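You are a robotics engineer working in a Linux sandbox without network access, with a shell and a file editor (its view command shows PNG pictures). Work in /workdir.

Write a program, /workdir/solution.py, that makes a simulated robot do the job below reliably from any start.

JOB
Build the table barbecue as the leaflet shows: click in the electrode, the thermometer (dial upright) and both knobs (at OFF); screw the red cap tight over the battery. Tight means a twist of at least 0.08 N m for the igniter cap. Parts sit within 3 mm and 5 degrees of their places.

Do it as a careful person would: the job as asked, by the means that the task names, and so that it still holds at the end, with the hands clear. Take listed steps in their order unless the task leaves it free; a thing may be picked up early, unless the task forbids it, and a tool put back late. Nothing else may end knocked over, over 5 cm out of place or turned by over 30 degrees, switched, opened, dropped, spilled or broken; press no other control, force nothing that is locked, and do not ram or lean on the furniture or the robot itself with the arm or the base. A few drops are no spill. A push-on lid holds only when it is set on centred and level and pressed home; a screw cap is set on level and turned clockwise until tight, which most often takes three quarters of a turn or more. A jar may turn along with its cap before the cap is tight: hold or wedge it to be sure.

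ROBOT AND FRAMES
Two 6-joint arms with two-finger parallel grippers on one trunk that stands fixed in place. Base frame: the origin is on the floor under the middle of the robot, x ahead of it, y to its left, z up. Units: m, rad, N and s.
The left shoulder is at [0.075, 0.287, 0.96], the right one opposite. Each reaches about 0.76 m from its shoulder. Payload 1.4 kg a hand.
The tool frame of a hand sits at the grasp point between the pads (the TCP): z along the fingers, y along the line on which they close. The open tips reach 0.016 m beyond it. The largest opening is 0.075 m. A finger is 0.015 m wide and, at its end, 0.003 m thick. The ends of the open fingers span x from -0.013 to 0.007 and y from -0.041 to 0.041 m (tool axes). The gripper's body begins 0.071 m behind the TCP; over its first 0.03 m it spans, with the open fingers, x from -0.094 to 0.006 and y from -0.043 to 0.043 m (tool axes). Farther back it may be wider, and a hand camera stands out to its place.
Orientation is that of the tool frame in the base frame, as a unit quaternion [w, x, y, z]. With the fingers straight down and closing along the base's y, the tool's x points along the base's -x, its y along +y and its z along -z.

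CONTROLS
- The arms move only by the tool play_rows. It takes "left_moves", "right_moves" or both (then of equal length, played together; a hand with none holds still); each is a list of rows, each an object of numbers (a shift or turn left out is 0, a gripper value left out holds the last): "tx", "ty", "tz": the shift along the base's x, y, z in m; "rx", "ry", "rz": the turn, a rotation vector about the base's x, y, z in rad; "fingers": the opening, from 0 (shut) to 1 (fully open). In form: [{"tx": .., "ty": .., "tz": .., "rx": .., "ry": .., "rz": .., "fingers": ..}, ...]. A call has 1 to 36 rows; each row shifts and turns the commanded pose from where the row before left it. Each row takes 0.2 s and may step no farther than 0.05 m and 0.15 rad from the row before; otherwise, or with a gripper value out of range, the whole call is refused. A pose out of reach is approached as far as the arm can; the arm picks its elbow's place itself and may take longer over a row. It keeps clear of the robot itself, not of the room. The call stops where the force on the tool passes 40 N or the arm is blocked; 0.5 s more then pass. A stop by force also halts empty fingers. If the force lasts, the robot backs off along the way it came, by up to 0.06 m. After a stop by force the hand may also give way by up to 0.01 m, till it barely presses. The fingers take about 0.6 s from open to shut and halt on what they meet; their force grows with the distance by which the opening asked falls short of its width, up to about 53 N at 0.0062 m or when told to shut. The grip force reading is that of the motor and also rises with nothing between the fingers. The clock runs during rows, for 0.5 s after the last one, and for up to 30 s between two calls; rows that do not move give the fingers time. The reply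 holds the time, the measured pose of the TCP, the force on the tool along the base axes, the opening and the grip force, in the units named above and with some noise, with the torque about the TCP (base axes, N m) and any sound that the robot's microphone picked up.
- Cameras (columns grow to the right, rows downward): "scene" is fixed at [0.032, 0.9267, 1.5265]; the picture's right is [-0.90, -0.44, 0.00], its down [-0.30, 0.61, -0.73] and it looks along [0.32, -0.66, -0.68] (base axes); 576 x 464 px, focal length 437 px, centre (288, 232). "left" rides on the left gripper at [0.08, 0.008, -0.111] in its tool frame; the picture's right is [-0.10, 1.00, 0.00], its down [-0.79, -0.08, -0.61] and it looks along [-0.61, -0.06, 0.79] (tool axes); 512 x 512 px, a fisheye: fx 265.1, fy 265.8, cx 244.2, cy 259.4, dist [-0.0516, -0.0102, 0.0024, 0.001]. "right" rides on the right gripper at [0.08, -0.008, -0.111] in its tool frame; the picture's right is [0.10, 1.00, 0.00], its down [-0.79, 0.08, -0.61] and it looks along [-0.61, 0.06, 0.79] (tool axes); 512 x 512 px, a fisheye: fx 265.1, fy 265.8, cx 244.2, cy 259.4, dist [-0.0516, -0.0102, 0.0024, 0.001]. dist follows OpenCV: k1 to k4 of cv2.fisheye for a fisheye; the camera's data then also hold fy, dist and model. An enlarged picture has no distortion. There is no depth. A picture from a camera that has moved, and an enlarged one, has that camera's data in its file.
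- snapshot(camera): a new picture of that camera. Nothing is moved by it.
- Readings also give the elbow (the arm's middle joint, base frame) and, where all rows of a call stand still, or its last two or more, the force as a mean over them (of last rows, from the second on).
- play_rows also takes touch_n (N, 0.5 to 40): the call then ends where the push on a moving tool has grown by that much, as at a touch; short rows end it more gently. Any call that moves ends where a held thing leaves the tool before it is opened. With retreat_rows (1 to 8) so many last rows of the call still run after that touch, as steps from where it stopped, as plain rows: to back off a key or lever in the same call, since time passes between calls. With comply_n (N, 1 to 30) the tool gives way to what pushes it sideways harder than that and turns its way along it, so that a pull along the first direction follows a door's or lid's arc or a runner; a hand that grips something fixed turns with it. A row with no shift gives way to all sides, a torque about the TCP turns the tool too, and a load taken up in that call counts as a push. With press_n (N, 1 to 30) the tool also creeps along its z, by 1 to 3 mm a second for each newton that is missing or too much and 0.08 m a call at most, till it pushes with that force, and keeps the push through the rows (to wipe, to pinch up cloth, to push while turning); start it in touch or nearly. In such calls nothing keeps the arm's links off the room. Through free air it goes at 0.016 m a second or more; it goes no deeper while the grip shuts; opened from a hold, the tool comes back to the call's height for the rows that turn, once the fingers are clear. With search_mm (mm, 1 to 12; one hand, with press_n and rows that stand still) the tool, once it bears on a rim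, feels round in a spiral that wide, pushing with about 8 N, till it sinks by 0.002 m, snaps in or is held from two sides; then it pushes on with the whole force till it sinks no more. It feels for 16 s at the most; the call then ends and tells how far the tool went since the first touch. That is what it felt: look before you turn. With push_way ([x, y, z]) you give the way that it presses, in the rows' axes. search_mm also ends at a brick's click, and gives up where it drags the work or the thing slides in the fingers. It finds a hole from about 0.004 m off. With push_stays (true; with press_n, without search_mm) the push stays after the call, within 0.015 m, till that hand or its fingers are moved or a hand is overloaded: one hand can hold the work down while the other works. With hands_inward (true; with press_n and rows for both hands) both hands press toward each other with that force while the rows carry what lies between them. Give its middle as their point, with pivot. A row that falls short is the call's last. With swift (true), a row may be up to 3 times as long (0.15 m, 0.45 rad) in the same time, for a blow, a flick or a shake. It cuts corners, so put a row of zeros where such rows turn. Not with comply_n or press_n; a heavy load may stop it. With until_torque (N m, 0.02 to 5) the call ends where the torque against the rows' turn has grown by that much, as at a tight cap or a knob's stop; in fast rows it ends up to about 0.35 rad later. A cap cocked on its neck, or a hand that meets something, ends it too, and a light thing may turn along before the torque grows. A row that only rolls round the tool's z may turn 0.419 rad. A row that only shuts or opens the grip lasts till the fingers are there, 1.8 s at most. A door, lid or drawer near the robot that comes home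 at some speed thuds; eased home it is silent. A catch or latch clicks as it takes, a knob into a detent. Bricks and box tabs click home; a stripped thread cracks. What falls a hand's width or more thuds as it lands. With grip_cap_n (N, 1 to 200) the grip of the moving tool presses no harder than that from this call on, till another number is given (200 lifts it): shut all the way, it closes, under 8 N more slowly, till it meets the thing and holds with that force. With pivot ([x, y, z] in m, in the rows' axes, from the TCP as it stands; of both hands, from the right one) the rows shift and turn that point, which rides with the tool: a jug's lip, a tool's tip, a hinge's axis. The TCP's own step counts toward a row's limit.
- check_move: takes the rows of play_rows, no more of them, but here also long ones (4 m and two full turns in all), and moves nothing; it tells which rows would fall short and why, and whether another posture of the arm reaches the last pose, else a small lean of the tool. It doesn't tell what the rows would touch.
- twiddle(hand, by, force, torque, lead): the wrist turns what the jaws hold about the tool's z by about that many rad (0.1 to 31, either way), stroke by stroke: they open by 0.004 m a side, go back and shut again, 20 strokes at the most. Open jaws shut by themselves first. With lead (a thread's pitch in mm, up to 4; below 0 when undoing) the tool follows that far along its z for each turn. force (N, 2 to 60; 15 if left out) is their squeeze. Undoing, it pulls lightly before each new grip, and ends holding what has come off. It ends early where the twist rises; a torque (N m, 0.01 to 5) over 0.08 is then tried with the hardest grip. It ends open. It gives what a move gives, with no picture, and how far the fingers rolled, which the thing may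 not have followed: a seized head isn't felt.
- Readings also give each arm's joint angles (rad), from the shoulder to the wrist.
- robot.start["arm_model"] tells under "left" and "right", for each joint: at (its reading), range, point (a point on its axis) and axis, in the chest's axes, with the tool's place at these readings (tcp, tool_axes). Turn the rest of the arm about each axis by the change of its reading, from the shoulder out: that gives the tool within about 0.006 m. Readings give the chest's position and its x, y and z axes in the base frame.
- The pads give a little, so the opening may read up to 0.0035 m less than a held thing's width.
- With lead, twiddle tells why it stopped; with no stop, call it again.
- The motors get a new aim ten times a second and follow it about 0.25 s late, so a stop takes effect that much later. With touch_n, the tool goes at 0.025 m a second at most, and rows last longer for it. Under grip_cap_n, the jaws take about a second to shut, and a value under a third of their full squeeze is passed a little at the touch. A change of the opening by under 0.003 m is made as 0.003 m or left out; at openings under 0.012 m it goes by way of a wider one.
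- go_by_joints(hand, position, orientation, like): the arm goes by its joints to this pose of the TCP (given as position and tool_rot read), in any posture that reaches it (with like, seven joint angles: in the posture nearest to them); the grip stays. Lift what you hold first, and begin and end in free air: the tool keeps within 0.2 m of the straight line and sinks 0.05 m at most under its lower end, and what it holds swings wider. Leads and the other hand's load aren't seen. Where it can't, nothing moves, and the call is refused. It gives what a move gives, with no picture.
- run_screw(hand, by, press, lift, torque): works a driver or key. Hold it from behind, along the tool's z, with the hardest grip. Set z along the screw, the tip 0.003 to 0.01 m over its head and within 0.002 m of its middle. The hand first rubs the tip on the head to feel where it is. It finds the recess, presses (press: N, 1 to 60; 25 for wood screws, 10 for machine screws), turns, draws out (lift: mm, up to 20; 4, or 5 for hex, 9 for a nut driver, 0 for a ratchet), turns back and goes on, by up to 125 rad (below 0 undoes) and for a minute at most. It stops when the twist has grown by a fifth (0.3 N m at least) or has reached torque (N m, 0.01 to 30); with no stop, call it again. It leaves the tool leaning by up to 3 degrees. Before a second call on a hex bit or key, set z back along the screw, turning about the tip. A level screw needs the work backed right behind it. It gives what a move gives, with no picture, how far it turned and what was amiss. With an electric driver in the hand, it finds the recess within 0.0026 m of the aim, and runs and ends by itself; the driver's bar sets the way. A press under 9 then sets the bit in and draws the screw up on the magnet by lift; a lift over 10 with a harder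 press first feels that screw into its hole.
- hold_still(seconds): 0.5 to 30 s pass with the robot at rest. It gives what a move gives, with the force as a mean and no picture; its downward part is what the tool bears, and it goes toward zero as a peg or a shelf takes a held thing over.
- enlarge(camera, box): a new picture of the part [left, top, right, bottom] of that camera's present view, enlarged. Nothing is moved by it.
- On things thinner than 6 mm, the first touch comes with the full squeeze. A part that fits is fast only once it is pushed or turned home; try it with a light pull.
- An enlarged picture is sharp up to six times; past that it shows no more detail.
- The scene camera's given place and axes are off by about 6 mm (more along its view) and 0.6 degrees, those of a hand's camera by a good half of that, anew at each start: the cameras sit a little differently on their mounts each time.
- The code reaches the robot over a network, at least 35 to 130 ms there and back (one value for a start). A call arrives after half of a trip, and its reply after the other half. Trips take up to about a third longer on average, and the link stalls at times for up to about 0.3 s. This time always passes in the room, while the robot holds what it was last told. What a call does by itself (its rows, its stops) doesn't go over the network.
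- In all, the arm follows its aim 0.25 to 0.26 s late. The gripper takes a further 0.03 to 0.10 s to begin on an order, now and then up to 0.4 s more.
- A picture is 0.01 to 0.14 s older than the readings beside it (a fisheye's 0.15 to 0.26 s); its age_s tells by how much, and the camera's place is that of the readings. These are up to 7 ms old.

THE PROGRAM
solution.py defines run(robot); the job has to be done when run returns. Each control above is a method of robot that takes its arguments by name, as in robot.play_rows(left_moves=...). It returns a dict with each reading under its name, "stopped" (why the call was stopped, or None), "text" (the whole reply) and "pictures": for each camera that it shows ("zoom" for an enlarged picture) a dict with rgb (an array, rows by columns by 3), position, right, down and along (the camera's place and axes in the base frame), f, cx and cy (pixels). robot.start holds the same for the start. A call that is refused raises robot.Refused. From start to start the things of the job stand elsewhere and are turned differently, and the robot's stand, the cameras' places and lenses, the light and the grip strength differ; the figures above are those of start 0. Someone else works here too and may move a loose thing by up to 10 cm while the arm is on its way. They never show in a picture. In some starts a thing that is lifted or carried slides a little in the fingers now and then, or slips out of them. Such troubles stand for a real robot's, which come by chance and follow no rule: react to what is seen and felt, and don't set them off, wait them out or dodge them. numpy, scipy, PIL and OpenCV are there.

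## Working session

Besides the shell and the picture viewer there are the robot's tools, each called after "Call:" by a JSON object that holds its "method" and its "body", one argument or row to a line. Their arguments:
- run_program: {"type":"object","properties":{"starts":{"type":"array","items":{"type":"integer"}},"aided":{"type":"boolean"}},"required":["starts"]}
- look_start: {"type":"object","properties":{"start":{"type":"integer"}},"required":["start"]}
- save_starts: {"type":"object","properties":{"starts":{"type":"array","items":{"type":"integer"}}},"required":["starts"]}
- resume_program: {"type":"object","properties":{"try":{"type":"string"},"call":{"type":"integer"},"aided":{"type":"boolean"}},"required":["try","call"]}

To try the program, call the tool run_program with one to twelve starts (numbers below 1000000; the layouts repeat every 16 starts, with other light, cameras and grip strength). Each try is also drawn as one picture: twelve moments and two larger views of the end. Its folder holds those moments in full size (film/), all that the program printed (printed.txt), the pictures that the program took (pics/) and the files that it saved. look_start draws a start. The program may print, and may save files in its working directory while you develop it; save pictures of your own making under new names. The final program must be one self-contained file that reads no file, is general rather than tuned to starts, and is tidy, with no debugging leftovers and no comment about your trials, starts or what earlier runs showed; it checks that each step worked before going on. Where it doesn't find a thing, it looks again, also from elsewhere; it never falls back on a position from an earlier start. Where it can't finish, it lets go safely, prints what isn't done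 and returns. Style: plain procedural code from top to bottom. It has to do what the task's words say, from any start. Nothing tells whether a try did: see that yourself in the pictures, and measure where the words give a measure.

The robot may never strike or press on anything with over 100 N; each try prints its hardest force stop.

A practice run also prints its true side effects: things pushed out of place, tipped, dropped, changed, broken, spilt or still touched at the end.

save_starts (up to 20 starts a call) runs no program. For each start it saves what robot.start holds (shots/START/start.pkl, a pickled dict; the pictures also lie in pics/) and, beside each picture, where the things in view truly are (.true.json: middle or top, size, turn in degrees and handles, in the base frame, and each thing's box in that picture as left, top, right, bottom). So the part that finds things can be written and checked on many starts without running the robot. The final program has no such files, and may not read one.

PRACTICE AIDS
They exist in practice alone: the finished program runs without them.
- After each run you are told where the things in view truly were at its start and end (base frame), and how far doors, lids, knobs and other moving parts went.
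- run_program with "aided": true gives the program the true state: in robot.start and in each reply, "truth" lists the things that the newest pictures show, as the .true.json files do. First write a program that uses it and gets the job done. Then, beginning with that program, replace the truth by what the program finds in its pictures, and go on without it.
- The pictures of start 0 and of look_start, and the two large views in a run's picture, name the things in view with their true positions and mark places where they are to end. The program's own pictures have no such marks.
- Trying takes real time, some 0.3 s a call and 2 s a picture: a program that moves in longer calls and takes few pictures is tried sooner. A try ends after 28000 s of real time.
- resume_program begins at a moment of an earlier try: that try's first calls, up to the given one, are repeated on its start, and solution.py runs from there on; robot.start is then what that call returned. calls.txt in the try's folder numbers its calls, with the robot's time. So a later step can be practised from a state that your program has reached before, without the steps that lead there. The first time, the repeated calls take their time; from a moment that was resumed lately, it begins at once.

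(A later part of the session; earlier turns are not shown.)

```bash
cd /workdir; cat src/c_models.py src/d_fit.py
```

```text
# ---------------------------------------------------------------- the hand's shape, in the tool's axes

# z, then the edges in x, then the inner and the outer face beyond half the opening
FINGER = [(-65, -89.3, 6, 4.1, 23.4), (-55, -81.2, 6.1, 3.5, 24.9), (-40, -54.2, 6.2, 2.6, 18.9),
          (-25, -39.1, 6.3, 1.6, 12.5), (-12, -28.1, 6.4, 0.8, 7.3), (0, -17.4, 6.5, 0.5, 5.25), (14, -4, 6.5, 0.1, 3),
          (16, -3, 4.5, 0, 2.2)]
WIDEST = 0.075
WRIST_PIECES = [block(-44, 0, 50, 43, -101, -66, "hand"), lathe([(31, -215), (31, -101)], "hand", -44, sides=8),
                block(35, 0, 50, 8, -138, -124, "hand"), block(90, 0, 16, 22, -142, -106, "hand")]


def finger_pieces(gap, first=0, last=len(FINGER)):
    rings = np.array([[(b, o, z), (a, o, z), (a, i, z), (b, i, z)] for z, a, b, i, o in FINGER[first:last]], float)
    rings[..., 1] += gap / MM / 2
    return [loft(rings, "hand"), loft(rings[:, ::-1] * (1, -1, 1), "hand")]


@functools.cache
def hand_shape(gap):
    fingers = finger_pieces(gap, 0, 3) + finger_pieces(gap, 2, 5) + finger_pieces(gap, 4)
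    body = shell(fingers + WRIST_PIECES, 18)
    body["dots"] = np.vstack([body["dots"][body["dots"][:, 2] < -0.03], shell(fingers[2:], 7)["dots"]])
    return dict(mesh=solid(finger_pieces(gap) + WRIST_PIECES[:2]), shell=body,
                hull=body["dots"][ConvexHull(body["dots"]).vertices])


def hand_at(gap):
    return hand_shape(round(float(min(gap, WIDEST)) * 2, 3) / 2)


# ---------------------------------------------------------------- the things, each upright on z = 0


def tube(profile, paint, height, sides=16):
    return turned(lathe(profile, paint, sides=sides), rot_x(-np.pi / 2), (0, 0, height))


def firebox_pieces():
    """The panel is at -y; the origin lies under the middle of the box."""
    body = loft([outline(125.5, 81.4, 27, 10.4), outline(130.5, 86, 104, 12.4), outline(136, 91, 104, 16.4),
                 outline(136, 91, 108, 16.4), outline(130, 85, 108, 10.4), outline(130, 85, 115, 10.4),
                 outline(126, 81.1, 118, 6.4), outline(126, 81.1, 97.5, 6.4), outline(120, 75, 97.5, 1),
                 outline(120, 75, 29.5, 1)], ["green"] * 6 + ["grey"] * 3)
    walls = [block(0, 0, 126, 82, 0, 29.5, "green")]
    fittings = [block(0, -121.8, 125, 30.2, 46, 95, "green"),
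                lathe([(10.7, 95), (10.7, 99.8), (7.3, 99.8), (7.3, 95)], "black", 0, -122, sides=16),
                lathe([(5.9, 29.5), (5.9, 39.3)], "steel", -52, 0, sides=16),
                lathe([(2, 39.3), (2, 47), (1, 49)], "brass", -52, 0, sides=10)]
    for s in (-1, 1):
        walls += [loft([outline(3, 82, 29.5, 0, s * 123), outline(5.2, 86, 97.5, 0, s * 125.2)], "green"),
                  block(0, s * 80.5, 126, 5.5, 29.5, 97.5, "green"),
                  block(s * 128, 0, 2, 85, 97.5, 118, "green"), block(0, s * 83, 130, 2, 97.5, 118, "green"),
                  block(s * 131, 0, 5, 91, 103, 108, "green"), block(0, s * 86, 136, 5, 103, 108, "green")]
        fittings += [lathe([(2.6, 95), (2.6, 106.7), (1.4, 109.2)], "brass", s * 80, -122, sides=12),
                     lathe([(3.3, 41), (3.3, 48.6), (2.1, 51.6)], "brass", s * 80, -57, sides=12),
                     lathe([(2.25, 41), (2.25, 49.2), (1.1, 51.7)], "steel", s * 80, 57, sides=8),
                     block(0, s * 72.4, 120, 3.3, 68.6, 68.7, "steel")]
        for e in (-1, 1):
            fittings += [block(s * 80, e * 57.1, 10.8, 8.9, 29.5, 41, "grey"),
                         block(s * 25.9, 1.1 + e * 53.9, 6.4, 1.25, 29.5, 37.6, "steel"),
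                         block(s * 31.1, 1.1 + e * 48.7, 1.25, 6.4, 29.5, 37.6, "steel")]
            fittings += [prism([(e * x, 81.4), (e * x - 3, 77.4), (e * x - 3, 68.7), (e * x + 3, 68.7), (e * x + 3, 77.4)],
                               s * 72.4 - 3.3, s * 72.4 + 3.3, "steel") for x in (29.1, 50.9, 109.1)]
    return [body] + fittings, walls + fittings


def stand_pieces():
    foot = block(0, 0, 66.7, 215, 0, 89, "beech")
    leaflet = turned(block(0, 0, 1.5, 205, 0, 292.4, "paper"), rot_y(0.286), (-67, 0, 90))
    behind = prism([(-72, 0), (66, 0), (66, 375), (12, 375), (-72, 90)], -217, 217, "beech")
    return [foot, leaflet], [behind]


def rack_pieces():
    wood = block(0, 0, 25, 55, 0, 24, "beech")
    return [wood] + [lathe([(r, 24), (r, 24.1)], "black", 0, y, sides=12) for r, y in ((2.5, -29), (7, 31))], [wood]


def electrode_pieces():
    return ([lathe([(5.7, 0), (6.2, 0.6), (6.2, 20.8), (3, 23.9)], "white", sides=20),
             lathe([(1, 23.9), (1, 28.9)], "grey", sides=6)],
            [lathe([(6.4, 0), (6.4, 21), (1, 29)], "white", sides=12)])


def cup_pieces():
    return ([loft([outline(26.4, 48.6, 0, 7), outline(28, 49.5, 22, 7), outline(27, 48.5, 22, 6),
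                   outline(25.5, 47.7, 3, 6)], "steel")], [block(0, 0, 28, 49.5, 0, 22, "steel")])


def burner_pieces():
    """The brass end is at -y."""
    rings = [lathe([(outer, 0), (outer, 2.5), (inner, 2.5), (inner, 0)], "steel", 0, y, True, 16)
             for outer, inner, y in ((9.6, 4.8, -57), (9.3, 3.3, 57))]
    body = tube([(5.5, -46), (7.5, -44.1), (8.7, -44), (8.7, -27.2), (7.5, -27.1), (7.5, 46.6), (5.5, 48.6)],
                ["brown", "brass", "brass", "brass", "brown", "brown"], 14.2)
    return (rings + [block(0, 0, 9.9, 48.5, 0, 6.6, "brown"), body],
            [block(0, 0, 10, 48.5, 0, 23, "brown"), block(0, 0, 9.6, 66.5, 0, 3, "steel")])


def tent_pieces():
    roof = [(0, 22), (-25, 9.6), (-25, 0), (-22.5, 0), (-22.5, 7), (0, 18.5), (22.5, 7), (22.5, 0), (25, 0), (25, 9.6)]
    points, faces, paint = prism(roof, -74, 74, "brown")
    ends = np.array([(0, 1, 4, 5), (1, 2, 3, 4), (5, 6, 9, 0), (6, 7, 8, 9)])
    faces = np.vstack([faces[:10], ends[:, ::-1], ends + 10])
    return [(points, faces, paint[:1] * len(faces))], [prism(roof[:3] + roof[-2:], -74, 74, "brown")]


def grate_pieces():
    ends = [block(0, s * 76.3, 62, 3.2, 0, 13, "iron") for s in (-1, 1)]
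    bars = [block(x, 0, 2.4, 73.1, 0.8, 12.8, "iron") for x in (-59.7, -48.4, -37, -11.4, 0, 11.4, 37, 48.4, 59.7)]
    return ends + bars, ends + [block(x, 0, 13.8, 73.1, 0, 13, "iron") for x in (-48.4, 0, 48.4)]


def knob_pieces():
    """The white mark points along +y."""
    return ([lathe([(18, 0), (18, 4.5), (14.6, 5.5), (15, 21.9)], "black", sides=32),
             block(0, 7, 1.8, 6.1, 23.6, 23.7, "white")], [lathe([(18, 0), (18, 24)], "black", sides=12)])


def battery_pieces():
    return ([lathe([(7.1, 0), (7.1, 33.6), (7.1, 48.5)], ["blue", "steel"]),
             lathe([(2.75, 48.5), (2.75, 50.2)], "steel", sides=12)], [lathe([(7.3, 0), (7.3, 50)], "blue", sides=12)])


def cap_pieces():
    return [lathe([(14.7, 1.5), (14.7, 21.3)], "red", sides=32)], [lathe([(15.3, 0), (15.3, 24)], "red", sides=12)]


def hood_pieces():
    """The thermometer's hole is at -y."""
    bends = np.radians([0, 15, 30, 45, 60, 72, 82, 89.9])
    dome = loft([outline(100.4 + 34.1 * np.cos(t) ** 0.8, 54.4 + 34.8 * np.cos(t) ** 0.8, 63.4 * np.sin(t) ** 0.9, 9 + 12 * t)
                 for t in bends], "green")
    grommet = lathe([(12.2, 63.4), (12.2, 67.7), (11.4, 68.8), (5, 68.8), (2.8, 66.5), (2.79, 66.5)],
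                    ["green", "steel", "steel", "steel", "black"], 0, -38)
    handle = turned(prism([p[:2] for p in outline(9.8, 7.6, 0, 2, 12.4, 97.8)], -60.3, 60.3, "wood"), rot_z(np.pi / 2))
    posts = [lathe([(5, 63.4), (5, 90.2)], "steel", s * 48, 12.4, sides=12) for s in (-1, 1)]
    rough = loft([outline(135, 89.5, 0), outline(133, 88, 25), outline(122, 76, 54), outline(108, 62, 64)], "green")
    return [dome, grommet, handle] + posts, [rough, block(0, -38, 12, 12, 63, 69, "steel"), block(0, 12.4, 60.5, 10, 90, 106, "wood")] + posts


def thermometer_pieces():
    """The top of the dial is at +y."""
    arc = [(r * np.cos(a), r * np.sin(a)) for r, way in ((16.15, 1), (13.85, -1)) for a in np.linspace(0.79, 1.49, 4)[::way]]
    return ([lathe([(0.5, -0.8), (2.55, 3.2), (2.55, 24.25)], "steel", sides=12),
             lathe([(20, 24.25), (20, 34.25), (18.6, 36), (16.9, 36), (16.89, 36)], ["steel"] * 3 + ["black"], sides=32),
             turned(block(7.6, 0, 6.1, 0.6, 36, 36.1, "red"), rot_z(-2.4)),
             lathe([(1.5, 36), (1.5, 36.15)], "white", sides=8),
             loft([[(x, y, z) for x, y in arc] for z in (36, 36.05)], "lime")],
            [lathe([(2.5, 0), (2.5, 24)], "steel", sides=6), lathe([(20.3, 24), (20.3, 36)], "steel", sides=16)])


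def pad_middle(pitch, overlap):
    """The point of the pad that lies this far over the lowest point of a finger that is tipped by pitch."""
    x, z = np.meshgrid(np.arange(-14, 7, 0.2), np.arange(-10, 16.1, 0.2))
    levels, back, front = np.array(FINGER)[:, :3].T
    pad = np.stack([x, 0 * x, z], -1)[(x >= np.interp(z, levels, back)) & (x <= np.interp(z, levels, front))]
    heights = pad @ pointing(0, pitch)[2]
    return pad[abs(heights - heights.min() - overlap) < 0.2].mean(0) * MM


def grips(points, yaws, pitches, overlap, width, tilt=0, roll=0, price=0):
    """Ways to hold a thing by these points as it lies tilted by tilt; the fingertips pass the point by overlap."""
    ways = []
    for pitch in pitches:
        pad = pad_middle(pitch * DEG, overlap)
        for (point, extra), yaw in itertools.product(points, yaws):
            R = rot_y(-tilt * DEG) @ rot_x(roll * DEG) @ pointing(yaw * DEG, pitch * DEG)
            point = np.array(point) * MM
            ways.append((pose(R, point - R @ pad), point, width * MM, price + extra + (pitch / 50) ** 2))
    return ways


def kind(pieces, turns=1, rests=(np.eye(4),)):
    """turns is the order of its symmetry about z; rests are the poses in which it can lie on the table."""
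    return dict(mesh=solid(pieces[0]), shell=shell(pieces[1]), turns=turns, rests=rests)


def part(pieces, turns, ways, slack, squeeze, rests=(np.eye(4),)):
    """A thing to be handled: the ways to hold it, how much wider the fingers open, and their force."""
    facts = kind(pieces, turns, rests)
    tools, points, widths, costs = map(np.array, zip(*ways))
    return dict(facts, tools=tools, points=points, widths=widths, costs=costs, slack=slack * MM, squeeze=squeeze)


def lying(tilt, height, middle=0):
    return raised(pose(rot_y(tilt * DEG)), height * MM) @ shift(0, 0, -middle * MM)


def along(reach, height, price):
    return [((0, y, height), price * (y / reach) ** 2) for y in np.linspace(-reach, reach, 5)]


ROUND = 24
LEANS, AROUND, ALONG, ACROSS = range(-40, 51, 5), range(0, 360, 15), (0, 180), (90, 270)
KINDS = {}


def describe_kinds():
    upright = np.eye(4)
    dial = [((0, 0, 30), 0)]
    handle = [((x, 12.4, 98), (x / 15) ** 2) for x in (-10, 0, 10)]
    KINDS.update(
        firebox=kind(firebox_pieces()), stand=kind(stand_pieces()), rack=kind(rack_pieces()),
        electrode=part(electrode_pieces(), ROUND, grips([((0, 0, 14), 0)], [0], LEANS, 7, 12)
                       + grips([((0, 0, 12), 0)], ALONG, LEANS, 4.6, 12, 90), 12, 30, (upright, lying(90, 6, 12))),
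        cup=part(cup_pieces(), 2, grips(along(24, 16, 0.5), ACROSS, LEANS, 8, 55)
                 + grips([((0, 48.5, 16), 0)], ALONG, LEANS, 6, 1, price=2), 14, 6),
        burner=part(burner_pieces(), 1, grips(along(22, 4.8, 0.6), ACROSS, LEANS, 3.6, 19.8), 14, 30),
        tent=part(tent_pieces(), 2, grips(along(30, 6, 0.8), ACROSS, LEANS, 4.8, 50), 14, 25),
        grate=part(grate_pieces(), 2, grips(along(10, 8, 1), ACROSS, LEANS, 6.5, 27.6), 15, 50),
        knob=part(knob_pieces(), 1, grips([((0, 0, 16), 0)], AROUND, range(-40, 41, 10), 7, 30), 14, 50),
        battery=part(battery_pieces(), ROUND, grips([((0, 0, 44), 0)], [0], LEANS, 5.5, 14)
                     + grips([((0, 0, 30), 0)], ALONG, LEANS, 5.5, 14, 90), 16, 25, (upright, lying(90, 7, 25))),
        cap=part(cap_pieces(), ROUND, grips([((0, 0, 16), 0)], [0], LEANS, 8, 30), 14, 20),
        hood=part(hood_pieces(), 1, grips(handle, ALONG, range(-60, 61, 5), 12, 19.6)
                  + grips(handle, ALONG, LEANS, 12, 24, roll=40, price=1), 20, 50),
        thermometer=part(thermometer_pieces(), ROUND, grips(dial, [0], range(-60, 76, 5), 6, 40)
                         + grips(dial, ALONG, range(-25, 16, 5), 7, 40, 90, price=1)
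                         + grips(dial, [0], LEANS, 4.8, 40, 180), 14, 30,
                         (lying(52, 0.9), lying(90, 20, 30), lying(180, 36))))


# ---------------------------------------------------------------- fitting meshes to pictures


def project(lens, X):
    """Pixels of points that are given in the camera's axes."""
    if "dist" not in lens:
        return X[..., :2] / np.maximum(X[..., 2:], 1e-4) * lens["f"] + (lens["cx"], lens["cy"])
    r = np.hypot(X[..., 0], X[..., 1]) + 1e-12
    t = np.arctan2(r, X[..., 2])
    bent = t * np.polyval(list(lens["dist"])[::-1] + [1], t * t)
    return X[..., :2] * (bent / r)[..., None] * (lens["f"], lens["fy"]) + (lens["cx"], lens["cy"])


def rays(lens, pixels):
    """Unit directions, in the camera's axes, of these pixels."""
    v = (np.asarray(pixels, float) - (lens["cx"], lens["cy"])) / (lens["f"], lens.get("fy", lens["f"]))
    if "dist" not in lens:
        return unit(np.concatenate([v, np.ones_like(v[..., :1])], -1))
    bent = norm(v) + 1e-12
    t = bent
    for _ in range(8):
        t = bent / np.polyval(list(lens["dist"])[::-1] + [1], np.minimum(t * t, 2))
    return np.concatenate([v * (np.sin(t) / bent)[..., None], np.cos(t)[..., None]], -1)


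def in_picture(lens, pixels, border=4):
    height, width = lens["rgb"].shape[:2]
    inside = ((pixels > border) & (pixels < (width - border, height - border))).all(-1)
    if "dist" in lens:
        inside &= norm(pixels - (lens["cx"], lens["cy"])) < 1.0 * lens["f"] - border
    return inside


def sample(image, pixels):
    at = (pixels - 0.5).astype(np.float32)
    return cv2.remap(image, at[..., 0], at[..., 1], cv2.INTER_LINEAR, borderMode=cv2.BORDER_REPLICATE)


def first_hits(directions, bodies):
    """Distance, paint, normal and body number of what each ray meets first; bodies are (mesh, pose in the camera)."""
    count = len(directions)
    depth, paint, normal, body = np.full(count, 9.0), np.zeros(count, int), np.zeros((count, 3)), np.full(count, -1)
    d = directions.astype(np.float32)
    for number, (mesh, T) in enumerate(bodies):
        points = carry(T, mesh["points"])
        middle = (points.max(0) + points.min(0)) / 2
        ratio = norm(points - middle).max() / norm(middle)
        near = np.flatnonzero(d @ unit(middle) > (np.sqrt(1 - ratio ** 2) if ratio < 1 else -1))
        if not len(near):
            continue
        normals = mesh["normals"] @ T[:3, :3].T
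        corners = points[mesh["faces"]]
        offset = (normals * corners[:, 0]).sum(1)
        front = np.flatnonzero(offset < 0)
        corners = unit(corners[front])
        centre = unit(corners.sum(1))
        spread = (corners * centre[:, None]).sum(2).min(1)
        ray, face = np.nonzero(d[near] @ centre.T.astype(np.float32) > (spread - 1e-6).astype(np.float32))
        ray = near[ray]
        walls = np.cross(corners, np.roll(corners, -1, 1))
        inside = (np.einsum("ij,ikj->ik", directions[ray], walls[face]) <= 1e-12).all(1)
        ray, face = ray[inside], front[face[inside]]
        far = offset[face] / np.minimum((directions[ray] * normals[face]).sum(1), -1e-9)
        order = np.argsort(-far)
        order = order[far[order] < depth[ray[order]]]
        ray, face = ray[order], face[order]
        depth[ray], paint[ray], normal[ray], body[ray] = far[order], mesh["paint"][face], normals[face], number
    return depth, paint, normal, body


def edge_points(lens, mesh, T, others, spacing):
    """Points on the visible edges of a mesh at pose T in the camera, with the step in tone expected across them."""
    X = carry(T, mesh["points"])
    facing = ((mesh["normals"] @ T[:3, :3].T) * X[mesh["faces"][:, 0]]).sum(1) < 0
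    a, b, f, g = mesh["edges"].T
    edge = np.flatnonzero((facing[f] != facing[g]) | (mesh["marked"] & facing[f]))
    A, B = X[a[edge]], X[b[edge]]
    length = np.r_[0, np.cumsum(norm(unit(A) - unit(B)) * lens["f"])]
    at = np.arange(spacing / 2, length[-1], spacing)
    k = np.searchsorted(length, at) - 1
    share = (at - length[k]) / (length[k + 1] - length[k])
    P = A[k] + share[:, None] * (B[k] - A[k])
    pixel = project(lens, P)
    keep = in_picture(lens, pixel) & (P[:, 2] > 0.01)
    k, share, P, pixel = k[keep], share[keep], P[keep], pixel[keep]
    along = unit(project(lens, P + 1e-4 * unit(B[k] - A[k])) - pixel)
    across = along[:, ::-1] * (-1, 1)
    directions = np.vstack([unit(P), rays(lens, pixel - 1.2 * across), rays(lens, pixel + 1.2 * across)])
    depth, paint, normal, body = (np.split(v, 3) for v in first_hits(directions, [(mesh, T)] + others))
    far = norm(P)
    seen = depth[0] > far - 0.6 * MM
    for side in (1, 2):
        seen &= (body[side] <= 0) | (depth[side] > far - 3 * MM)
    seen &= (paint[1] != paint[2]) | ((normal[1] * normal[2]).sum(1) < 0.9) | (abs(depth[1] - depth[2]) > 3 * MM)
    step = PAINT_TONES[paint[2]] - PAINT_TONES[paint[1]]
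    step[:, 0] = np.sign(step[:, 0]) * np.maximum(abs(step[:, 0]) - 0.45, 0)
    return dict(P=P[seen], pixel=pixel[seen], across=across[seen], step=step[seen], edge=edge[k][seen],
                share=share[seen])


def picture_tones(lens):
    if "tones" not in lens:
        lens["tones"] = tones(cv2.GaussianBlur(lens["rgb"].astype(np.float32), (0, 0), 0.7))
    return lens["tones"]


def nearby_edges(lens, points, reach, most=5):
    """Offsets (px) and strengths (0 to 1) of the picture's best edges across each point."""
    offsets = np.arange(-reach - 1.5, reach + 2)
    across = points["across"][:, None]
    line = points["pixel"][:, None] + offsets[None, :, None] * across
    profile = sum(sample(picture_tones(lens), line + k * across[..., ::-1] * (1, -1)) for k in (-2, 0, 2)) / 3
    slope = np.diff(profile, axis=1)
    size = norm(points["step"])
    signed = np.maximum((slope * unit(points["step"])[:, None]).sum(2), 0)
    answer = np.where(size[:, None] > 0.3, signed, norm(slope))
    left, mid, right = answer[:, :-2], answer[:, 1:-1], answer[:, 2:]
    peak = (mid > left) & (mid >= right) & in_picture(lens, line[:, 1:-2], 2)
    place = np.arange(-reach, reach + 1) + 0.5 * (right - left) / np.maximum(2 * mid - left - right, 1e-6)
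    faint = (0.016 + 0.045 * np.minimum(size, 1))[:, None]
    strength = peak * mid ** 2 / (mid ** 2 + faint ** 2) * (0.6 + 0.4 * mid / (mid.max(1, keepdims=True) + 1e-9))
    best = np.argsort(-strength, 1)[:, :most]
    return np.take_along_axis(place, best, 1), np.take_along_axis(strength, best, 1)


def pixel_motion(lens, points, C, origin):
    """How each point moves across its edge (px) for a step of the body about origin; C is the camera's pose."""
    P = points["P"]
    pull = np.stack([((project(lens, P + 1e-5 * e) - points["pixel"]) * points["across"]).sum(1)
                     for e in np.eye(3)], 1) / 1e-5 @ C[:3, :3].T
    return np.hstack([pull, np.cross(carry(C, P) - origin, pull)])


def coarse_search(J, place, strength, blur):
    """The shift, in units of the prior, at which most points meet an edge: a narrowing random search."""
    pick = np.random.default_rng(0)
    if len(J) > 260:
        some = pick.choice(len(J), 260, replace=False)
        J, place, strength = J[some], place[some], strength[some]
    span = int(abs(place[strength > 0]).max(initial=1)) + 4
    grid = np.arange(-span, span + 0.5, 0.5)
    mean, root, best = np.zeros(J.shape[1]), np.eye(J.shape[1]), np.zeros(J.shape[1])
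    for _ in range(7):
        width = max(blur, 0.2 * np.median(norm(J @ root)))
        table = (strength[..., None] * np.exp(-0.5 * ((grid - place[..., None]) / width) ** 2)).max(1)
        tries = np.vstack([best, mean + pick.standard_normal((500, len(mean))) @ root.T])
        cell = np.clip(np.rint((tries @ J.T + span) * 2), 0, len(grid) - 1).astype(int)
        score = table[np.arange(len(J)), cell].mean(1) - 0.004 * (tries ** 2).sum(1)
        elite = tries[np.argsort(-score)[:30]]
        best, mean = elite[0], elite.mean(0)
        root = np.linalg.cholesky(1.3 * np.cov(elite.T).reshape(len(mean), -1) + 0.08 * root @ root.T)
    return best


def fit(views, mesh, T, spread, others=(), rounds=3, search=True):
    """Fits a mesh to pictures. views are (lens, camera pose), others (mesh, pose), all in one frame.

    The columns of spread are the steps of T that are as likely as one standard deviation. The result holds the pose,
    the information that the pictures gave about it, the share of edge points that found an edge and their number."""
    start, z = T, np.zeros(spread.shape[1])
    result = dict(T=T, info=np.zeros((6, 6)), pull=np.zeros(6), score=0.0, count=0, z=z)
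    for turn in range(rounds):
        wide = search and turn < max(1, rounds - 2)
        J, place, strength = [], [], []
        for lens, C in views:
            back = inverse(C)
            scale = lens["f"] / norm((back @ T)[:3, 3])
            size = norm(np.ptp(mesh["points"], axis=0)) * scale
            grain = max(1, 0.12 * MM * scale + 0.0005 * size)
            points = edge_points(lens, mesh, back @ T, [(m, back @ S) for m, S in others],
                                 np.clip(size / (25 if wide else 50), 2, 9))
            if len(points["P"]) < 6:
                continue
            J.append(pixel_motion(lens, points, C, T[:3, 3]) / grain)
            reach = np.percentile(norm(J[-1] @ spread), 80) * (2.6 if turn == 0 else 1)
            found = nearby_edges(lens, points, int(np.clip(reach * wide, 5, 50) * grain))
            place.append(found[0] / grain)
            strength.append(found[1])
        if not J:
            return dict(result, score=0.0, count=0)
        J, place, strength = np.vstack(J), np.vstack(place), np.vstack(strength)
        A = J @ spread
        weight = min(1.0, 120 / len(J)) / 0.7 ** 2
        if wide:
            shrink = 0.4 ** turn
            dz = coarse_search(A * shrink, place, strength, 1.2) * shrink
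        else:
            dz = np.zeros_like(z)
        for width in (2.0, 1.5, 1.2, 1.0, 1.0, 1.0):
            miss = place - (A @ dz)[:, None]
            match = strength * np.exp(-0.5 * (miss / width) ** 2)
            best = match.argmax(1)[:, None]
            w, aim = np.take_along_axis(match, best, 1)[:, 0], np.take_along_axis(place, best, 1)[:, 0]
            dz = np.linalg.solve(A.T * w @ A * weight + np.eye(len(z)), A.T @ (w * aim) * weight - z)
        z = z + dz
        T = nudge(start, spread @ z)
        result = dict(T=T, info=J.T * w @ J * weight, pull=J.T @ (w * (aim - A @ dz)) * weight,
                      score=w.mean(), count=len(w), z=z)
    return result
```

```bash
cd /workdir; cat src/e_arm.py src/f_world.py src/h_sight.py
```

```text
# ---------------------------------------------------------------- the arms

HANDS = ("left", "right")
FRICTION = np.array([0.11, 0.27, 0.08, 0.5, 0.42, 0.45]) * DEG
ARMS = {hand: dict(errors=np.zeros(18), heading=np.zeros(6), flank=np.zeros(6), lag=np.zeros(6), friction=FRICTION)
        for hand in HANDS}
ZEROS, SAG, SLOP, FOOT = slice(0, 6), slice(6, 9), slice(9, 15), slice(15, 18)
SIDE = {"left": -1.0, "right": 1.0}
JOINT_LOW = np.array([-2.583, -1.536, 0.035, -1.536, 0.035, -2.059])
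JOINT_HIGH = np.array([3.019, 2.059, 3.054, 1.536, 3.107, 2.059])
SHOULDER, UPPER_ARM, FOREARM, WRIST = 0.02, 0.264, np.array([-0.06, 0, 0.245]), 0.074
WRIST_TO_TCP = np.array([0.044, 0, 0.1663])
FOREARM_OUTLINE = [(-112, 35), (-112, 18), (-75, -8), (-40, -35), (0, -40), (-25, 90), (-30, 180), (-22, 245), (-60, 282),
                   (-102, 262), (-104, 215), (-92, 175), (-92, 110), (-100, 60), (-112, 35)]
FOREARM_DOTS = MM * np.array([(x, y, z) for a, b in itertools.pairwise(np.array(FOREARM_OUTLINE))
                              for x, z in np.linspace(a, b, 1 + int(norm(a - b) / 22), False) for y in (-35, 0, 35)])


def other(hand):
    return HANDS[hand == "left"]


def arm_base(hand):
    return np.array([0.06, -0.3 * SIDE[hand], 0.96]) + ARMS[hand]["errors"][FOOT]


def arm_chain(hand, q):
    """A point on each joint's axis, the axes and the tool's pose."""
    s = SIDE[hand]
    R1 = rot_z(s * q[0])
    R4 = R1 @ rot_y(q[1] + q[2] + q[3])
    R5 = R4 @ rot_x(s * q[4])
    R = R5 @ rot_y(q[5]) @ [[1, 0, 0], [0, 0, s], [0, -s, 0]]
    points = np.cumsum([arm_base(hand), R1[:, 0] * SHOULDER, (R1 @ rot_y(q[1]))[:, 2] * UPPER_ARM,
                        R1 @ rot_y(q[1] + q[2]) @ FOREARM, R4[:, 2] * WRIST, np.zeros(3)], 0)
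    axes = np.array([s * UP, R1[:, 1], R1[:, 1], R1[:, 1], s * R4[:, 0], R5[:, 1]])
    return points, axes, pose(R, points[5] + R @ WRIST_TO_TCP)


def forward(hand, q):
    return arm_chain(hand, q)[2]


def joint_motion(hand, q, point):
    """The step of a point of the tool (in the base frame) for a turn of each joint."""
    points, axes, _ = arm_chain(hand, q)
    return np.vstack([np.cross(axes, point - points).T, axes.T])


def joints_for(hand, T):
    """Joint angles (elbow up) for one tool pose or a stack of them; NaN where the arm is too short."""
    s = SIDE[hand]
    R = T[..., :3, :3]
    w = T[..., :3, 3] - R @ WRIST_TO_TCP - arm_base(hand)
    swing = np.arctan2(w[..., 1], w[..., 0])
    c, n = np.cos(swing)[..., None], np.sin(swing)[..., None]
    outward, sideways = c * R[..., 0, :] + n * R[..., 1, :], c * R[..., 1, :] - n * R[..., 0, :]
    q5 = np.arccos(np.clip(s * sideways[..., 2], -1, 1))
    q6 = np.arctan2(s * sideways[..., 0], sideways[..., 1])
    pitch = np.arctan2(outward[..., 2], R[..., 2, 2]) % (2 * np.pi)
    r = np.hypot(w[..., 0], w[..., 1]) - SHOULDER - WRIST * np.sin(pitch)
    u = w[..., 2] - WRIST * np.cos(pitch)
    fore = norm(FOREARM)
    cosine = (r * r + u * u - UPPER_ARM ** 2 - fore ** 2) / (2 * UPPER_ARM * fore)
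    bend = np.arccos(np.where(abs(cosine) < 1, cosine, np.nan))
    q2 = np.arctan2(r, u) - np.arctan2(fore * np.sin(bend), UPPER_ARM + fore * np.cos(bend))
    q3 = bend + np.arctan2(-FOREARM[0], FOREARM[2])
    return np.stack([s * swing, q2, q3, pitch - q2 - q3, q5, q6], -1)


def forearm_points(hand, q):
    """Dots on the forearm and on the beak of its elbow, for one posture or a stack of them."""
    x, y, z = FOREARM_DOTS.T
    upper, fore, swing = q[..., 1:2], q[..., 1:2] + q[..., 2:3], SIDE[hand] * q[..., :1]
    out = SHOULDER + UPPER_ARM * np.sin(upper) + x * np.cos(fore) + z * np.sin(fore)
    up = UPPER_ARM * np.cos(upper) + z * np.cos(fore) - x * np.sin(fore)
    return arm_base(hand) + np.stack([out * np.cos(swing) - y * np.sin(swing), out * np.sin(swing) + y * np.cos(swing), up], -1)


def joint_room(q):
    """How far (rad) a posture is from the nearest joint stop and from a straight elbow."""
    room = np.minimum(np.minimum(q - JOINT_LOW, JOINT_HIGH - q).min(-1), (q[..., 2] - 0.5) / 2)
    return np.where(np.isnan(room), -1, room)


# ---------------------------------------------------------------- what is believed: one Kalman filter over all frames
#
# Every node has a parent, a pose T in it and six places in the filter. An arm has eighteen: the zero error of each
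# joint, the sag of three of them under the arm's weight, the present play in each, and the shift of its foot.

NODES = {}
BELIEF = {"cov": np.zeros((0, 0))}
ZERO_ERROR = np.array([0.5, 0.45, 0.6, 3.3, 1.7, 3.6]) * DEG
PLAY = np.array([0.07, 0.1, 0.12, 0.15, 0.15, 0.2]) * DEG
BACKLASH = np.array([0.07, 0.06, 0.01, 0.02, 0.03, 0.02]) * DEG
GIVE = np.array([0.25, 0.05, 0, 0.1, 0, 0]) * DEG


def new_places(sigmas):
    old = len(BELIEF["cov"])
    BELIEF["cov"] = np.pad(BELIEF["cov"], (0, len(sigmas)))
    BELIEF["cov"][old:, old:] = np.diag(np.square(sigmas))
    return np.arange(old, old + len(sigmas))


def doubt(across, height, tilt, turn):
    """The spread of a pose, from mm and degrees."""
    return np.diag([across * MM, across * MM, height * MM, tilt * DEG, tilt * DEG, turn * DEG])


def set_node(name, parent, T, spread, **facts):
    """Enters a node, or gives it a new pose that owes nothing to its past."""
    node = NODES.setdefault(name, {})
    if "places" not in node:
        node["places"] = new_places(np.zeros(6))
    node.update(parent=parent, T=T, **facts)
    places = node["places"]
    BELIEF["cov"][places] = 0
    BELIEF["cov"][:, places] = 0
    loosen(name, spread)


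def loosen(name, spread):
    places = NODES[name]["places"]
    BELIEF["cov"][np.ix_(places, places)] += spread @ spread.T


def note_pose(hand, read):
    """Enters the tool's pose as the motors tell it; what was learnt of the play in the joints fades as they move.

    A link trails its motor by the backlash, and gives a little to the torque on it."""
    arm = ARMS[hand]
    q = joints_for(hand, shift(*arm["errors"][FOOT]) @ read)
    if np.isnan(q).any():
        q = arm["encoders"]
    moved = abs(q - arm.get("q", q))
    kept = np.exp(-moved.max() / 0.25 - moved / 0.08)
    play = arm["places"][SLOP]
    arm["errors"][SLOP] *= kept
    BELIEF["cov"][play] *= kept[:, None]
    BELIEF["cov"][:, play] *= kept
    BELIEF["cov"][play, play] += PLAY ** 2 * (1 - kept ** 2)
    arm["flank"] = np.clip(arm["flank"] + (q - arm.get("q", q)) / (0.1 * DEG), -1, 1)
    arm["twists"] = np.r_[arm["force"], arm["torque"]] @ joint_motion(hand, q, read[:3, 3])
    arm.update(q=q, lag=GIVE * arm["twists"] - BACKLASH * arm["flank"])


def note_readings(reply):
    for hand in HANDS:
        w, x, y, z = reply[hand + "_tool_rot"]
        ARMS[hand].update(read=pose(Rotation.from_quat([x, y, z, w]).as_matrix(), reply[hand + "_position"]),
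                          encoders=np.delete(reply[hand + "_joint angles"], 2), gap=reply[hand + "_finger_gap"],
                          force=np.array(reply.get(hand + "_mean force", reply[hand + "_force"])),
                          torque=np.array(reply[hand + "_wrist_torque"]), squeeze=reply[hand + "_gripper_force"])
        note_pose(hand, ARMS[hand]["read"])


def joint_errors(hand, q):
    """True less read joint angles at this posture, and their dependence on the arm's places in the filter."""
    points, axes, T = arm_chain(hand, q)
    weights = np.array([points[2], points[3], carry(T, [-0.04, 0, -0.13])])
    levers = np.cross(weights[None] - points[1:4, None], -UP) @ axes[1]
    sag = (levers * np.triu(np.ones((3, 3)))) @ [12, 10, 10] - [5, 4, 0]
    share = np.hstack([np.eye(6), np.eye(6)[:, 1:4] * sag, np.eye(6), np.zeros((6, 3))])
    return share @ ARMS[hand]["errors"] + ARMS[hand]["lag"], share


def true_joints(hand):
    return ARMS[hand]["q"] + joint_errors(hand, ARMS[hand]["q"])[0]


def lever(offset):
    """Carries a step over to a point that lies this far off."""
    L = np.eye(6)
    L[:3, 3:] = -skew(offset)
    return L


def both(R):
    return np.kron(np.eye(2), R)


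def trace(name):
    """A node's pose in the base frame, and how it steps with each place of the filter."""
    J = np.zeros((6, len(BELIEF["cov"])))
    if name is None:
        return np.eye(4), J
    if name in ARMS:
        arm = ARMS[name]
        error, share = joint_errors(name, arm["q"])
        T = forward(name, arm["q"] + error)
        J[:, arm["places"]] = joint_motion(name, arm["q"] + error, T[:3, 3]) @ share
        J[:3, arm["places"][FOOT]] = np.eye(3)
        return T, J
    node = NODES[name]
    P, J = trace(node["parent"])
    T = P @ node["T"]
    J = lever(T[:3, 3] - P[:3, 3]) @ J
    J[:, node["places"]] += both(P[:3, :3])
    return T, J


def where(name):
    if name in NODES:
        return where(NODES[name]["parent"]) @ NODES[name]["T"]
    return np.eye(4) if name is None else forward(name, true_joints(name))


def relative(name, base):
    """The pose of a node in the base frame, and how it steps against another node."""
    (T, J), (B, K) = trace(name), trace(base)
    return T, J - lever(T[:3, 3] - B[:3, 3]) @ K


def reparent(name, parent):
    node = NODES[name]
    T, H = relative(name, parent)
    back = inverse(where(parent))
    A = np.eye(len(BELIEF["cov"]))
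    A[node["places"]] = both(back[:3, :3]) @ H
    BELIEF["cov"] = A @ BELIEF["cov"] @ A.T
    node.update(parent=parent, T=back @ T)


def root_of(cov):
    values, vectors = np.linalg.eigh(cov + np.eye(6) * 1e-12)
    return vectors * np.sqrt(np.maximum(values, 1e-12))


def apply_change(change):
    for node in NODES.values():
        node["T"] = nudge(node["T"], change[node["places"]])
    for arm in ARMS.values():
        arm["errors"] += change[arm["places"]]


def absorb(name, base, found, info, pull=np.zeros(6)):
    """Takes in that a node stands at the pose found, if base stands where it is believed to, with this information."""
    P, before = BELIEF["cov"], where(base)
    total = np.zeros(len(P))
    for _ in range(3):
        T, H = relative(name, base)
        moved = where(base) @ inverse(before)
        turn = both(moved[:3, :3])
        now = turn @ info @ turn.T
        gain = P @ H.T @ np.linalg.inv(np.eye(6) + now @ H @ P @ H.T)
        change = gain @ (turn @ pull + now @ (step_to(T, moved @ found) + H @ total)) - total
        apply_change(change)
        total += change
    P = P - gain @ now @ H @ P
    BELIEF["cov"] = (P + P.T) / 2


def spread_against(name, base):
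    H = relative(name, base)[1]
    return root_of(H @ BELIEF["cov"] @ H.T)


def take_fit(name, base, result, floor=doubt(0.2, 0.2, 0.15, 0.15)):
    """Absorbs a fit, but trusts it no further than the mesh is true."""
    damp = np.linalg.inv(np.eye(6) + result["info"] @ floor @ floor.T)
    absorb(name, base, result["T"], damp @ result["info"], damp @ result["pull"])


def camera_pose(lens):
    axes = np.array([lens["right"], lens["down"], lens["along"]]).T
    return pose(Rotation.from_matrix(axes).as_matrix(), lens["position"])


def begin_belief(start):
    """Straight ahead of its shoulder a tool stands about where it is read, however far the joints are off."""
    for arm in ARMS.values():
        arm["places"] = new_places(np.r_[ZERO_ERROR, [0.1 * DEG] * 3, PLAY, [2.5 * MM] * 3])
    note_readings(start)
    for hand, arm in ARMS.items():
        ahead = arm_base(hand) + (0.32, 0, -0.06)
        motion = joint_motion(hand, joints_for(hand, pose(pointing(0), ahead)), ahead)
        A = np.eye(len(BELIEF["cov"]))
        A[np.ix_(arm["places"][FOOT], arm["places"][ZEROS])] = -motion[:3]
        BELIEF["cov"] = A @ BELIEF["cov"] @ A.T
        lens = start["pictures"][hand]
        arm.update(mount=inverse(arm["read"]) @ camera_pose(lens), lens=lens)
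        set_node(hand + " camera", hand, arm["mount"], doubt(3.5, 3.5, 0.35, 0.35))
    set_node("table", None, shift(0, 0, 0.74), doubt(0, 5, 0, 0))


def things(*kinds):
    return [name for name, node in NODES.items() if "kind" in node and (not kinds or node["kind"] in kinds)]


def kind_of(name):
    return KINDS[NODES[name]["kind"]]


def holder_of(name):
    return NODES[name]["parent"] if NODES[name]["parent"] in HANDS else None


def load_of(hand):
    return next((name for name in things() if holder_of(name) == hand), None)


def middle_of(name):
    return carry(where(name), (kind_of(name)["shell"]["low"] + kind_of(name)["shell"]["high"]) / 2)


def table_height():
    return NODES["table"]["T"][2, 3]


# ---------------------------------------------------------------- looking at things that are known

GAZE = np.array([-0.17, 0, 0.985])


def picture(hand, around=None):
    """A new picture of a hand's camera, enlarged about these points if any are given."""
    camera = hand + " camera"
    pixels = project(ARMS[hand]["lens"], carry(inverse(where(camera)), around if around is not None else np.zeros((1, 3))))
    middle, half = (pixels.max(0) + pixels.min(0)) / 2, max(np.ptp(pixels, axis=0).max() / 2 + 10, 45)
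    if around is None or half > 150:
        lens = RIG["robot"].snapshot(camera=hand)["pictures"][hand]
    else:
        box = np.r_[np.clip(middle - half, 0, 472), np.clip(middle + half, 40, 512)]
        lens = RIG["robot"].enlarge(camera=hand, box=[int(v) for v in box])["pictures"]["zoom"] | {"box": box}
    return dict(lens, hand=hand, q=ARMS[hand]["q"], gap=ARMS[hand]["gap"])


def in_the_way(*apart):
    """The meshes that may hide something."""
    return ([(kind_of(name)["mesh"], where(name)) for name in things() if name not in apart]
            + [(hand_at(ARMS[hand]["gap"])["mesh"], where(hand)) for hand in HANDS])


def mesh_error(name, camera):
    """A mesh that is a little too large or too small is seen at a wrong distance."""
    return np.c_[doubt(0.15, 0.15, 0.15, 0.15), np.r_[0.012 * (middle_of(name) - where(camera)[:3, 3]), 0, 0, 0]]


def sight(name, lens, spread, tries, enough=0.58):
    """Fits a thing to a picture, from the believed pose and then from others about it, without changing the belief."""
    views, T, others = [(lens, where(lens["hand"] + " camera"))], where(name), in_the_way(name)
    best = first = fit(views, kind_of(name)["mesh"], T, spread, others, 4)
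    for step in np.random.default_rng(0).standard_normal((tries - 1, 6)) @ spread.T:
        if best["score"] > enough or first["count"] < 40:
            break
        result = fit(views, kind_of(name)["mesh"], nudge(T, step), spread * 0.7, others, 4)
        if result["score"] > best["score"] + 0.01 and result["count"] > 0.6 * first["count"]:
            best = result
    return best


def observe(name, lens, boldness=1.0, tries=5):
    """Corrects the belief by a thing in a picture; None if too little of it is in view, else whether it was there.

    Only a clearly better fit shows that the thing has wandered; then what was known of its pose is given up."""
    camera, node = lens["hand"] + " camera", NODES[name]
    known, error = spread_against(name, camera), mesh_error(name, camera)
    cov = known @ known.T + error @ error.T
    result, wandered = sight(name, lens, root_of(cov), 1), False
    if result["count"] < 40:
        return None
    if result["score"] < 0.66 or tries > 9:
        wander = both(where(node["parent"])[:3, :3]) @ node["wander"] * boldness
        wide = sight(name, lens, root_of(cov + wander @ wander.T), tries, 0.58 if tries < 10 else 1)
        step = step_to(where(name), wide["T"])
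        far = step @ wide["info"] @ np.linalg.solve(np.eye(6) + cov @ wide["info"], step) > 20
        if wide["score"] > result["score"] + (0.06 if far else 0.01) and wide["count"] > 0.6 * result["count"]:
            result, wandered = wide, far
    if result["score"] < 0.45:
        return False
    if wandered:
        loosen(name, node["wander"] * boldness)
    take_fit(name, camera, result, error)
    return True


def corners_of(name):
    body = kind_of(name)["shell"]
    return carry(where(name), np.stack(np.meshgrid(*zip(body["low"], body["high"])), -1).reshape(-1, 3))


def find_own_fingers(hand, lens):
    camera = hand + " camera"
    result = fit([(lens, where(camera))], solid(finger_pieces(ARMS[hand]["gap"])), where(hand),
                 spread_against(hand, camera), [(solid(WRIST_PIECES[:2]), where(hand))], rounds=5)
    if result["score"] > 0.45:
        take_fit(hand, camera, result, doubt(0.3, 0.3, 0.3, 0.3))
    return result["score"]


def view_of(hand, point, turn=0.0, distances=(0.3, 0.26, 0.22, 0.34)):
    """A free pose of the tool from which its camera sees this point, as nearly from above as may be."""
    bodies = obstacles() + [(SLAB, raised(where("table"), 0.11))]
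    heading = np.arctan2(*(point - arm_base(hand))[1::-1]) + turn
    for pitch, distance in itertools.product(np.arange(0, 1, 0.1), distances):
        R = pointing(heading, pitch)
        T = pose(R, point - R @ (ARMS[hand]["mount"][:3, 3] + distance * GAZE))
        q = joints_for(hand, T)
        if arm_room(hand, q) > 0.12 and clearance(arm_dots(hand, [q]), bodies, 0.04)[0] > 0.03:
            return T
    raise Trouble("no view of it")
```

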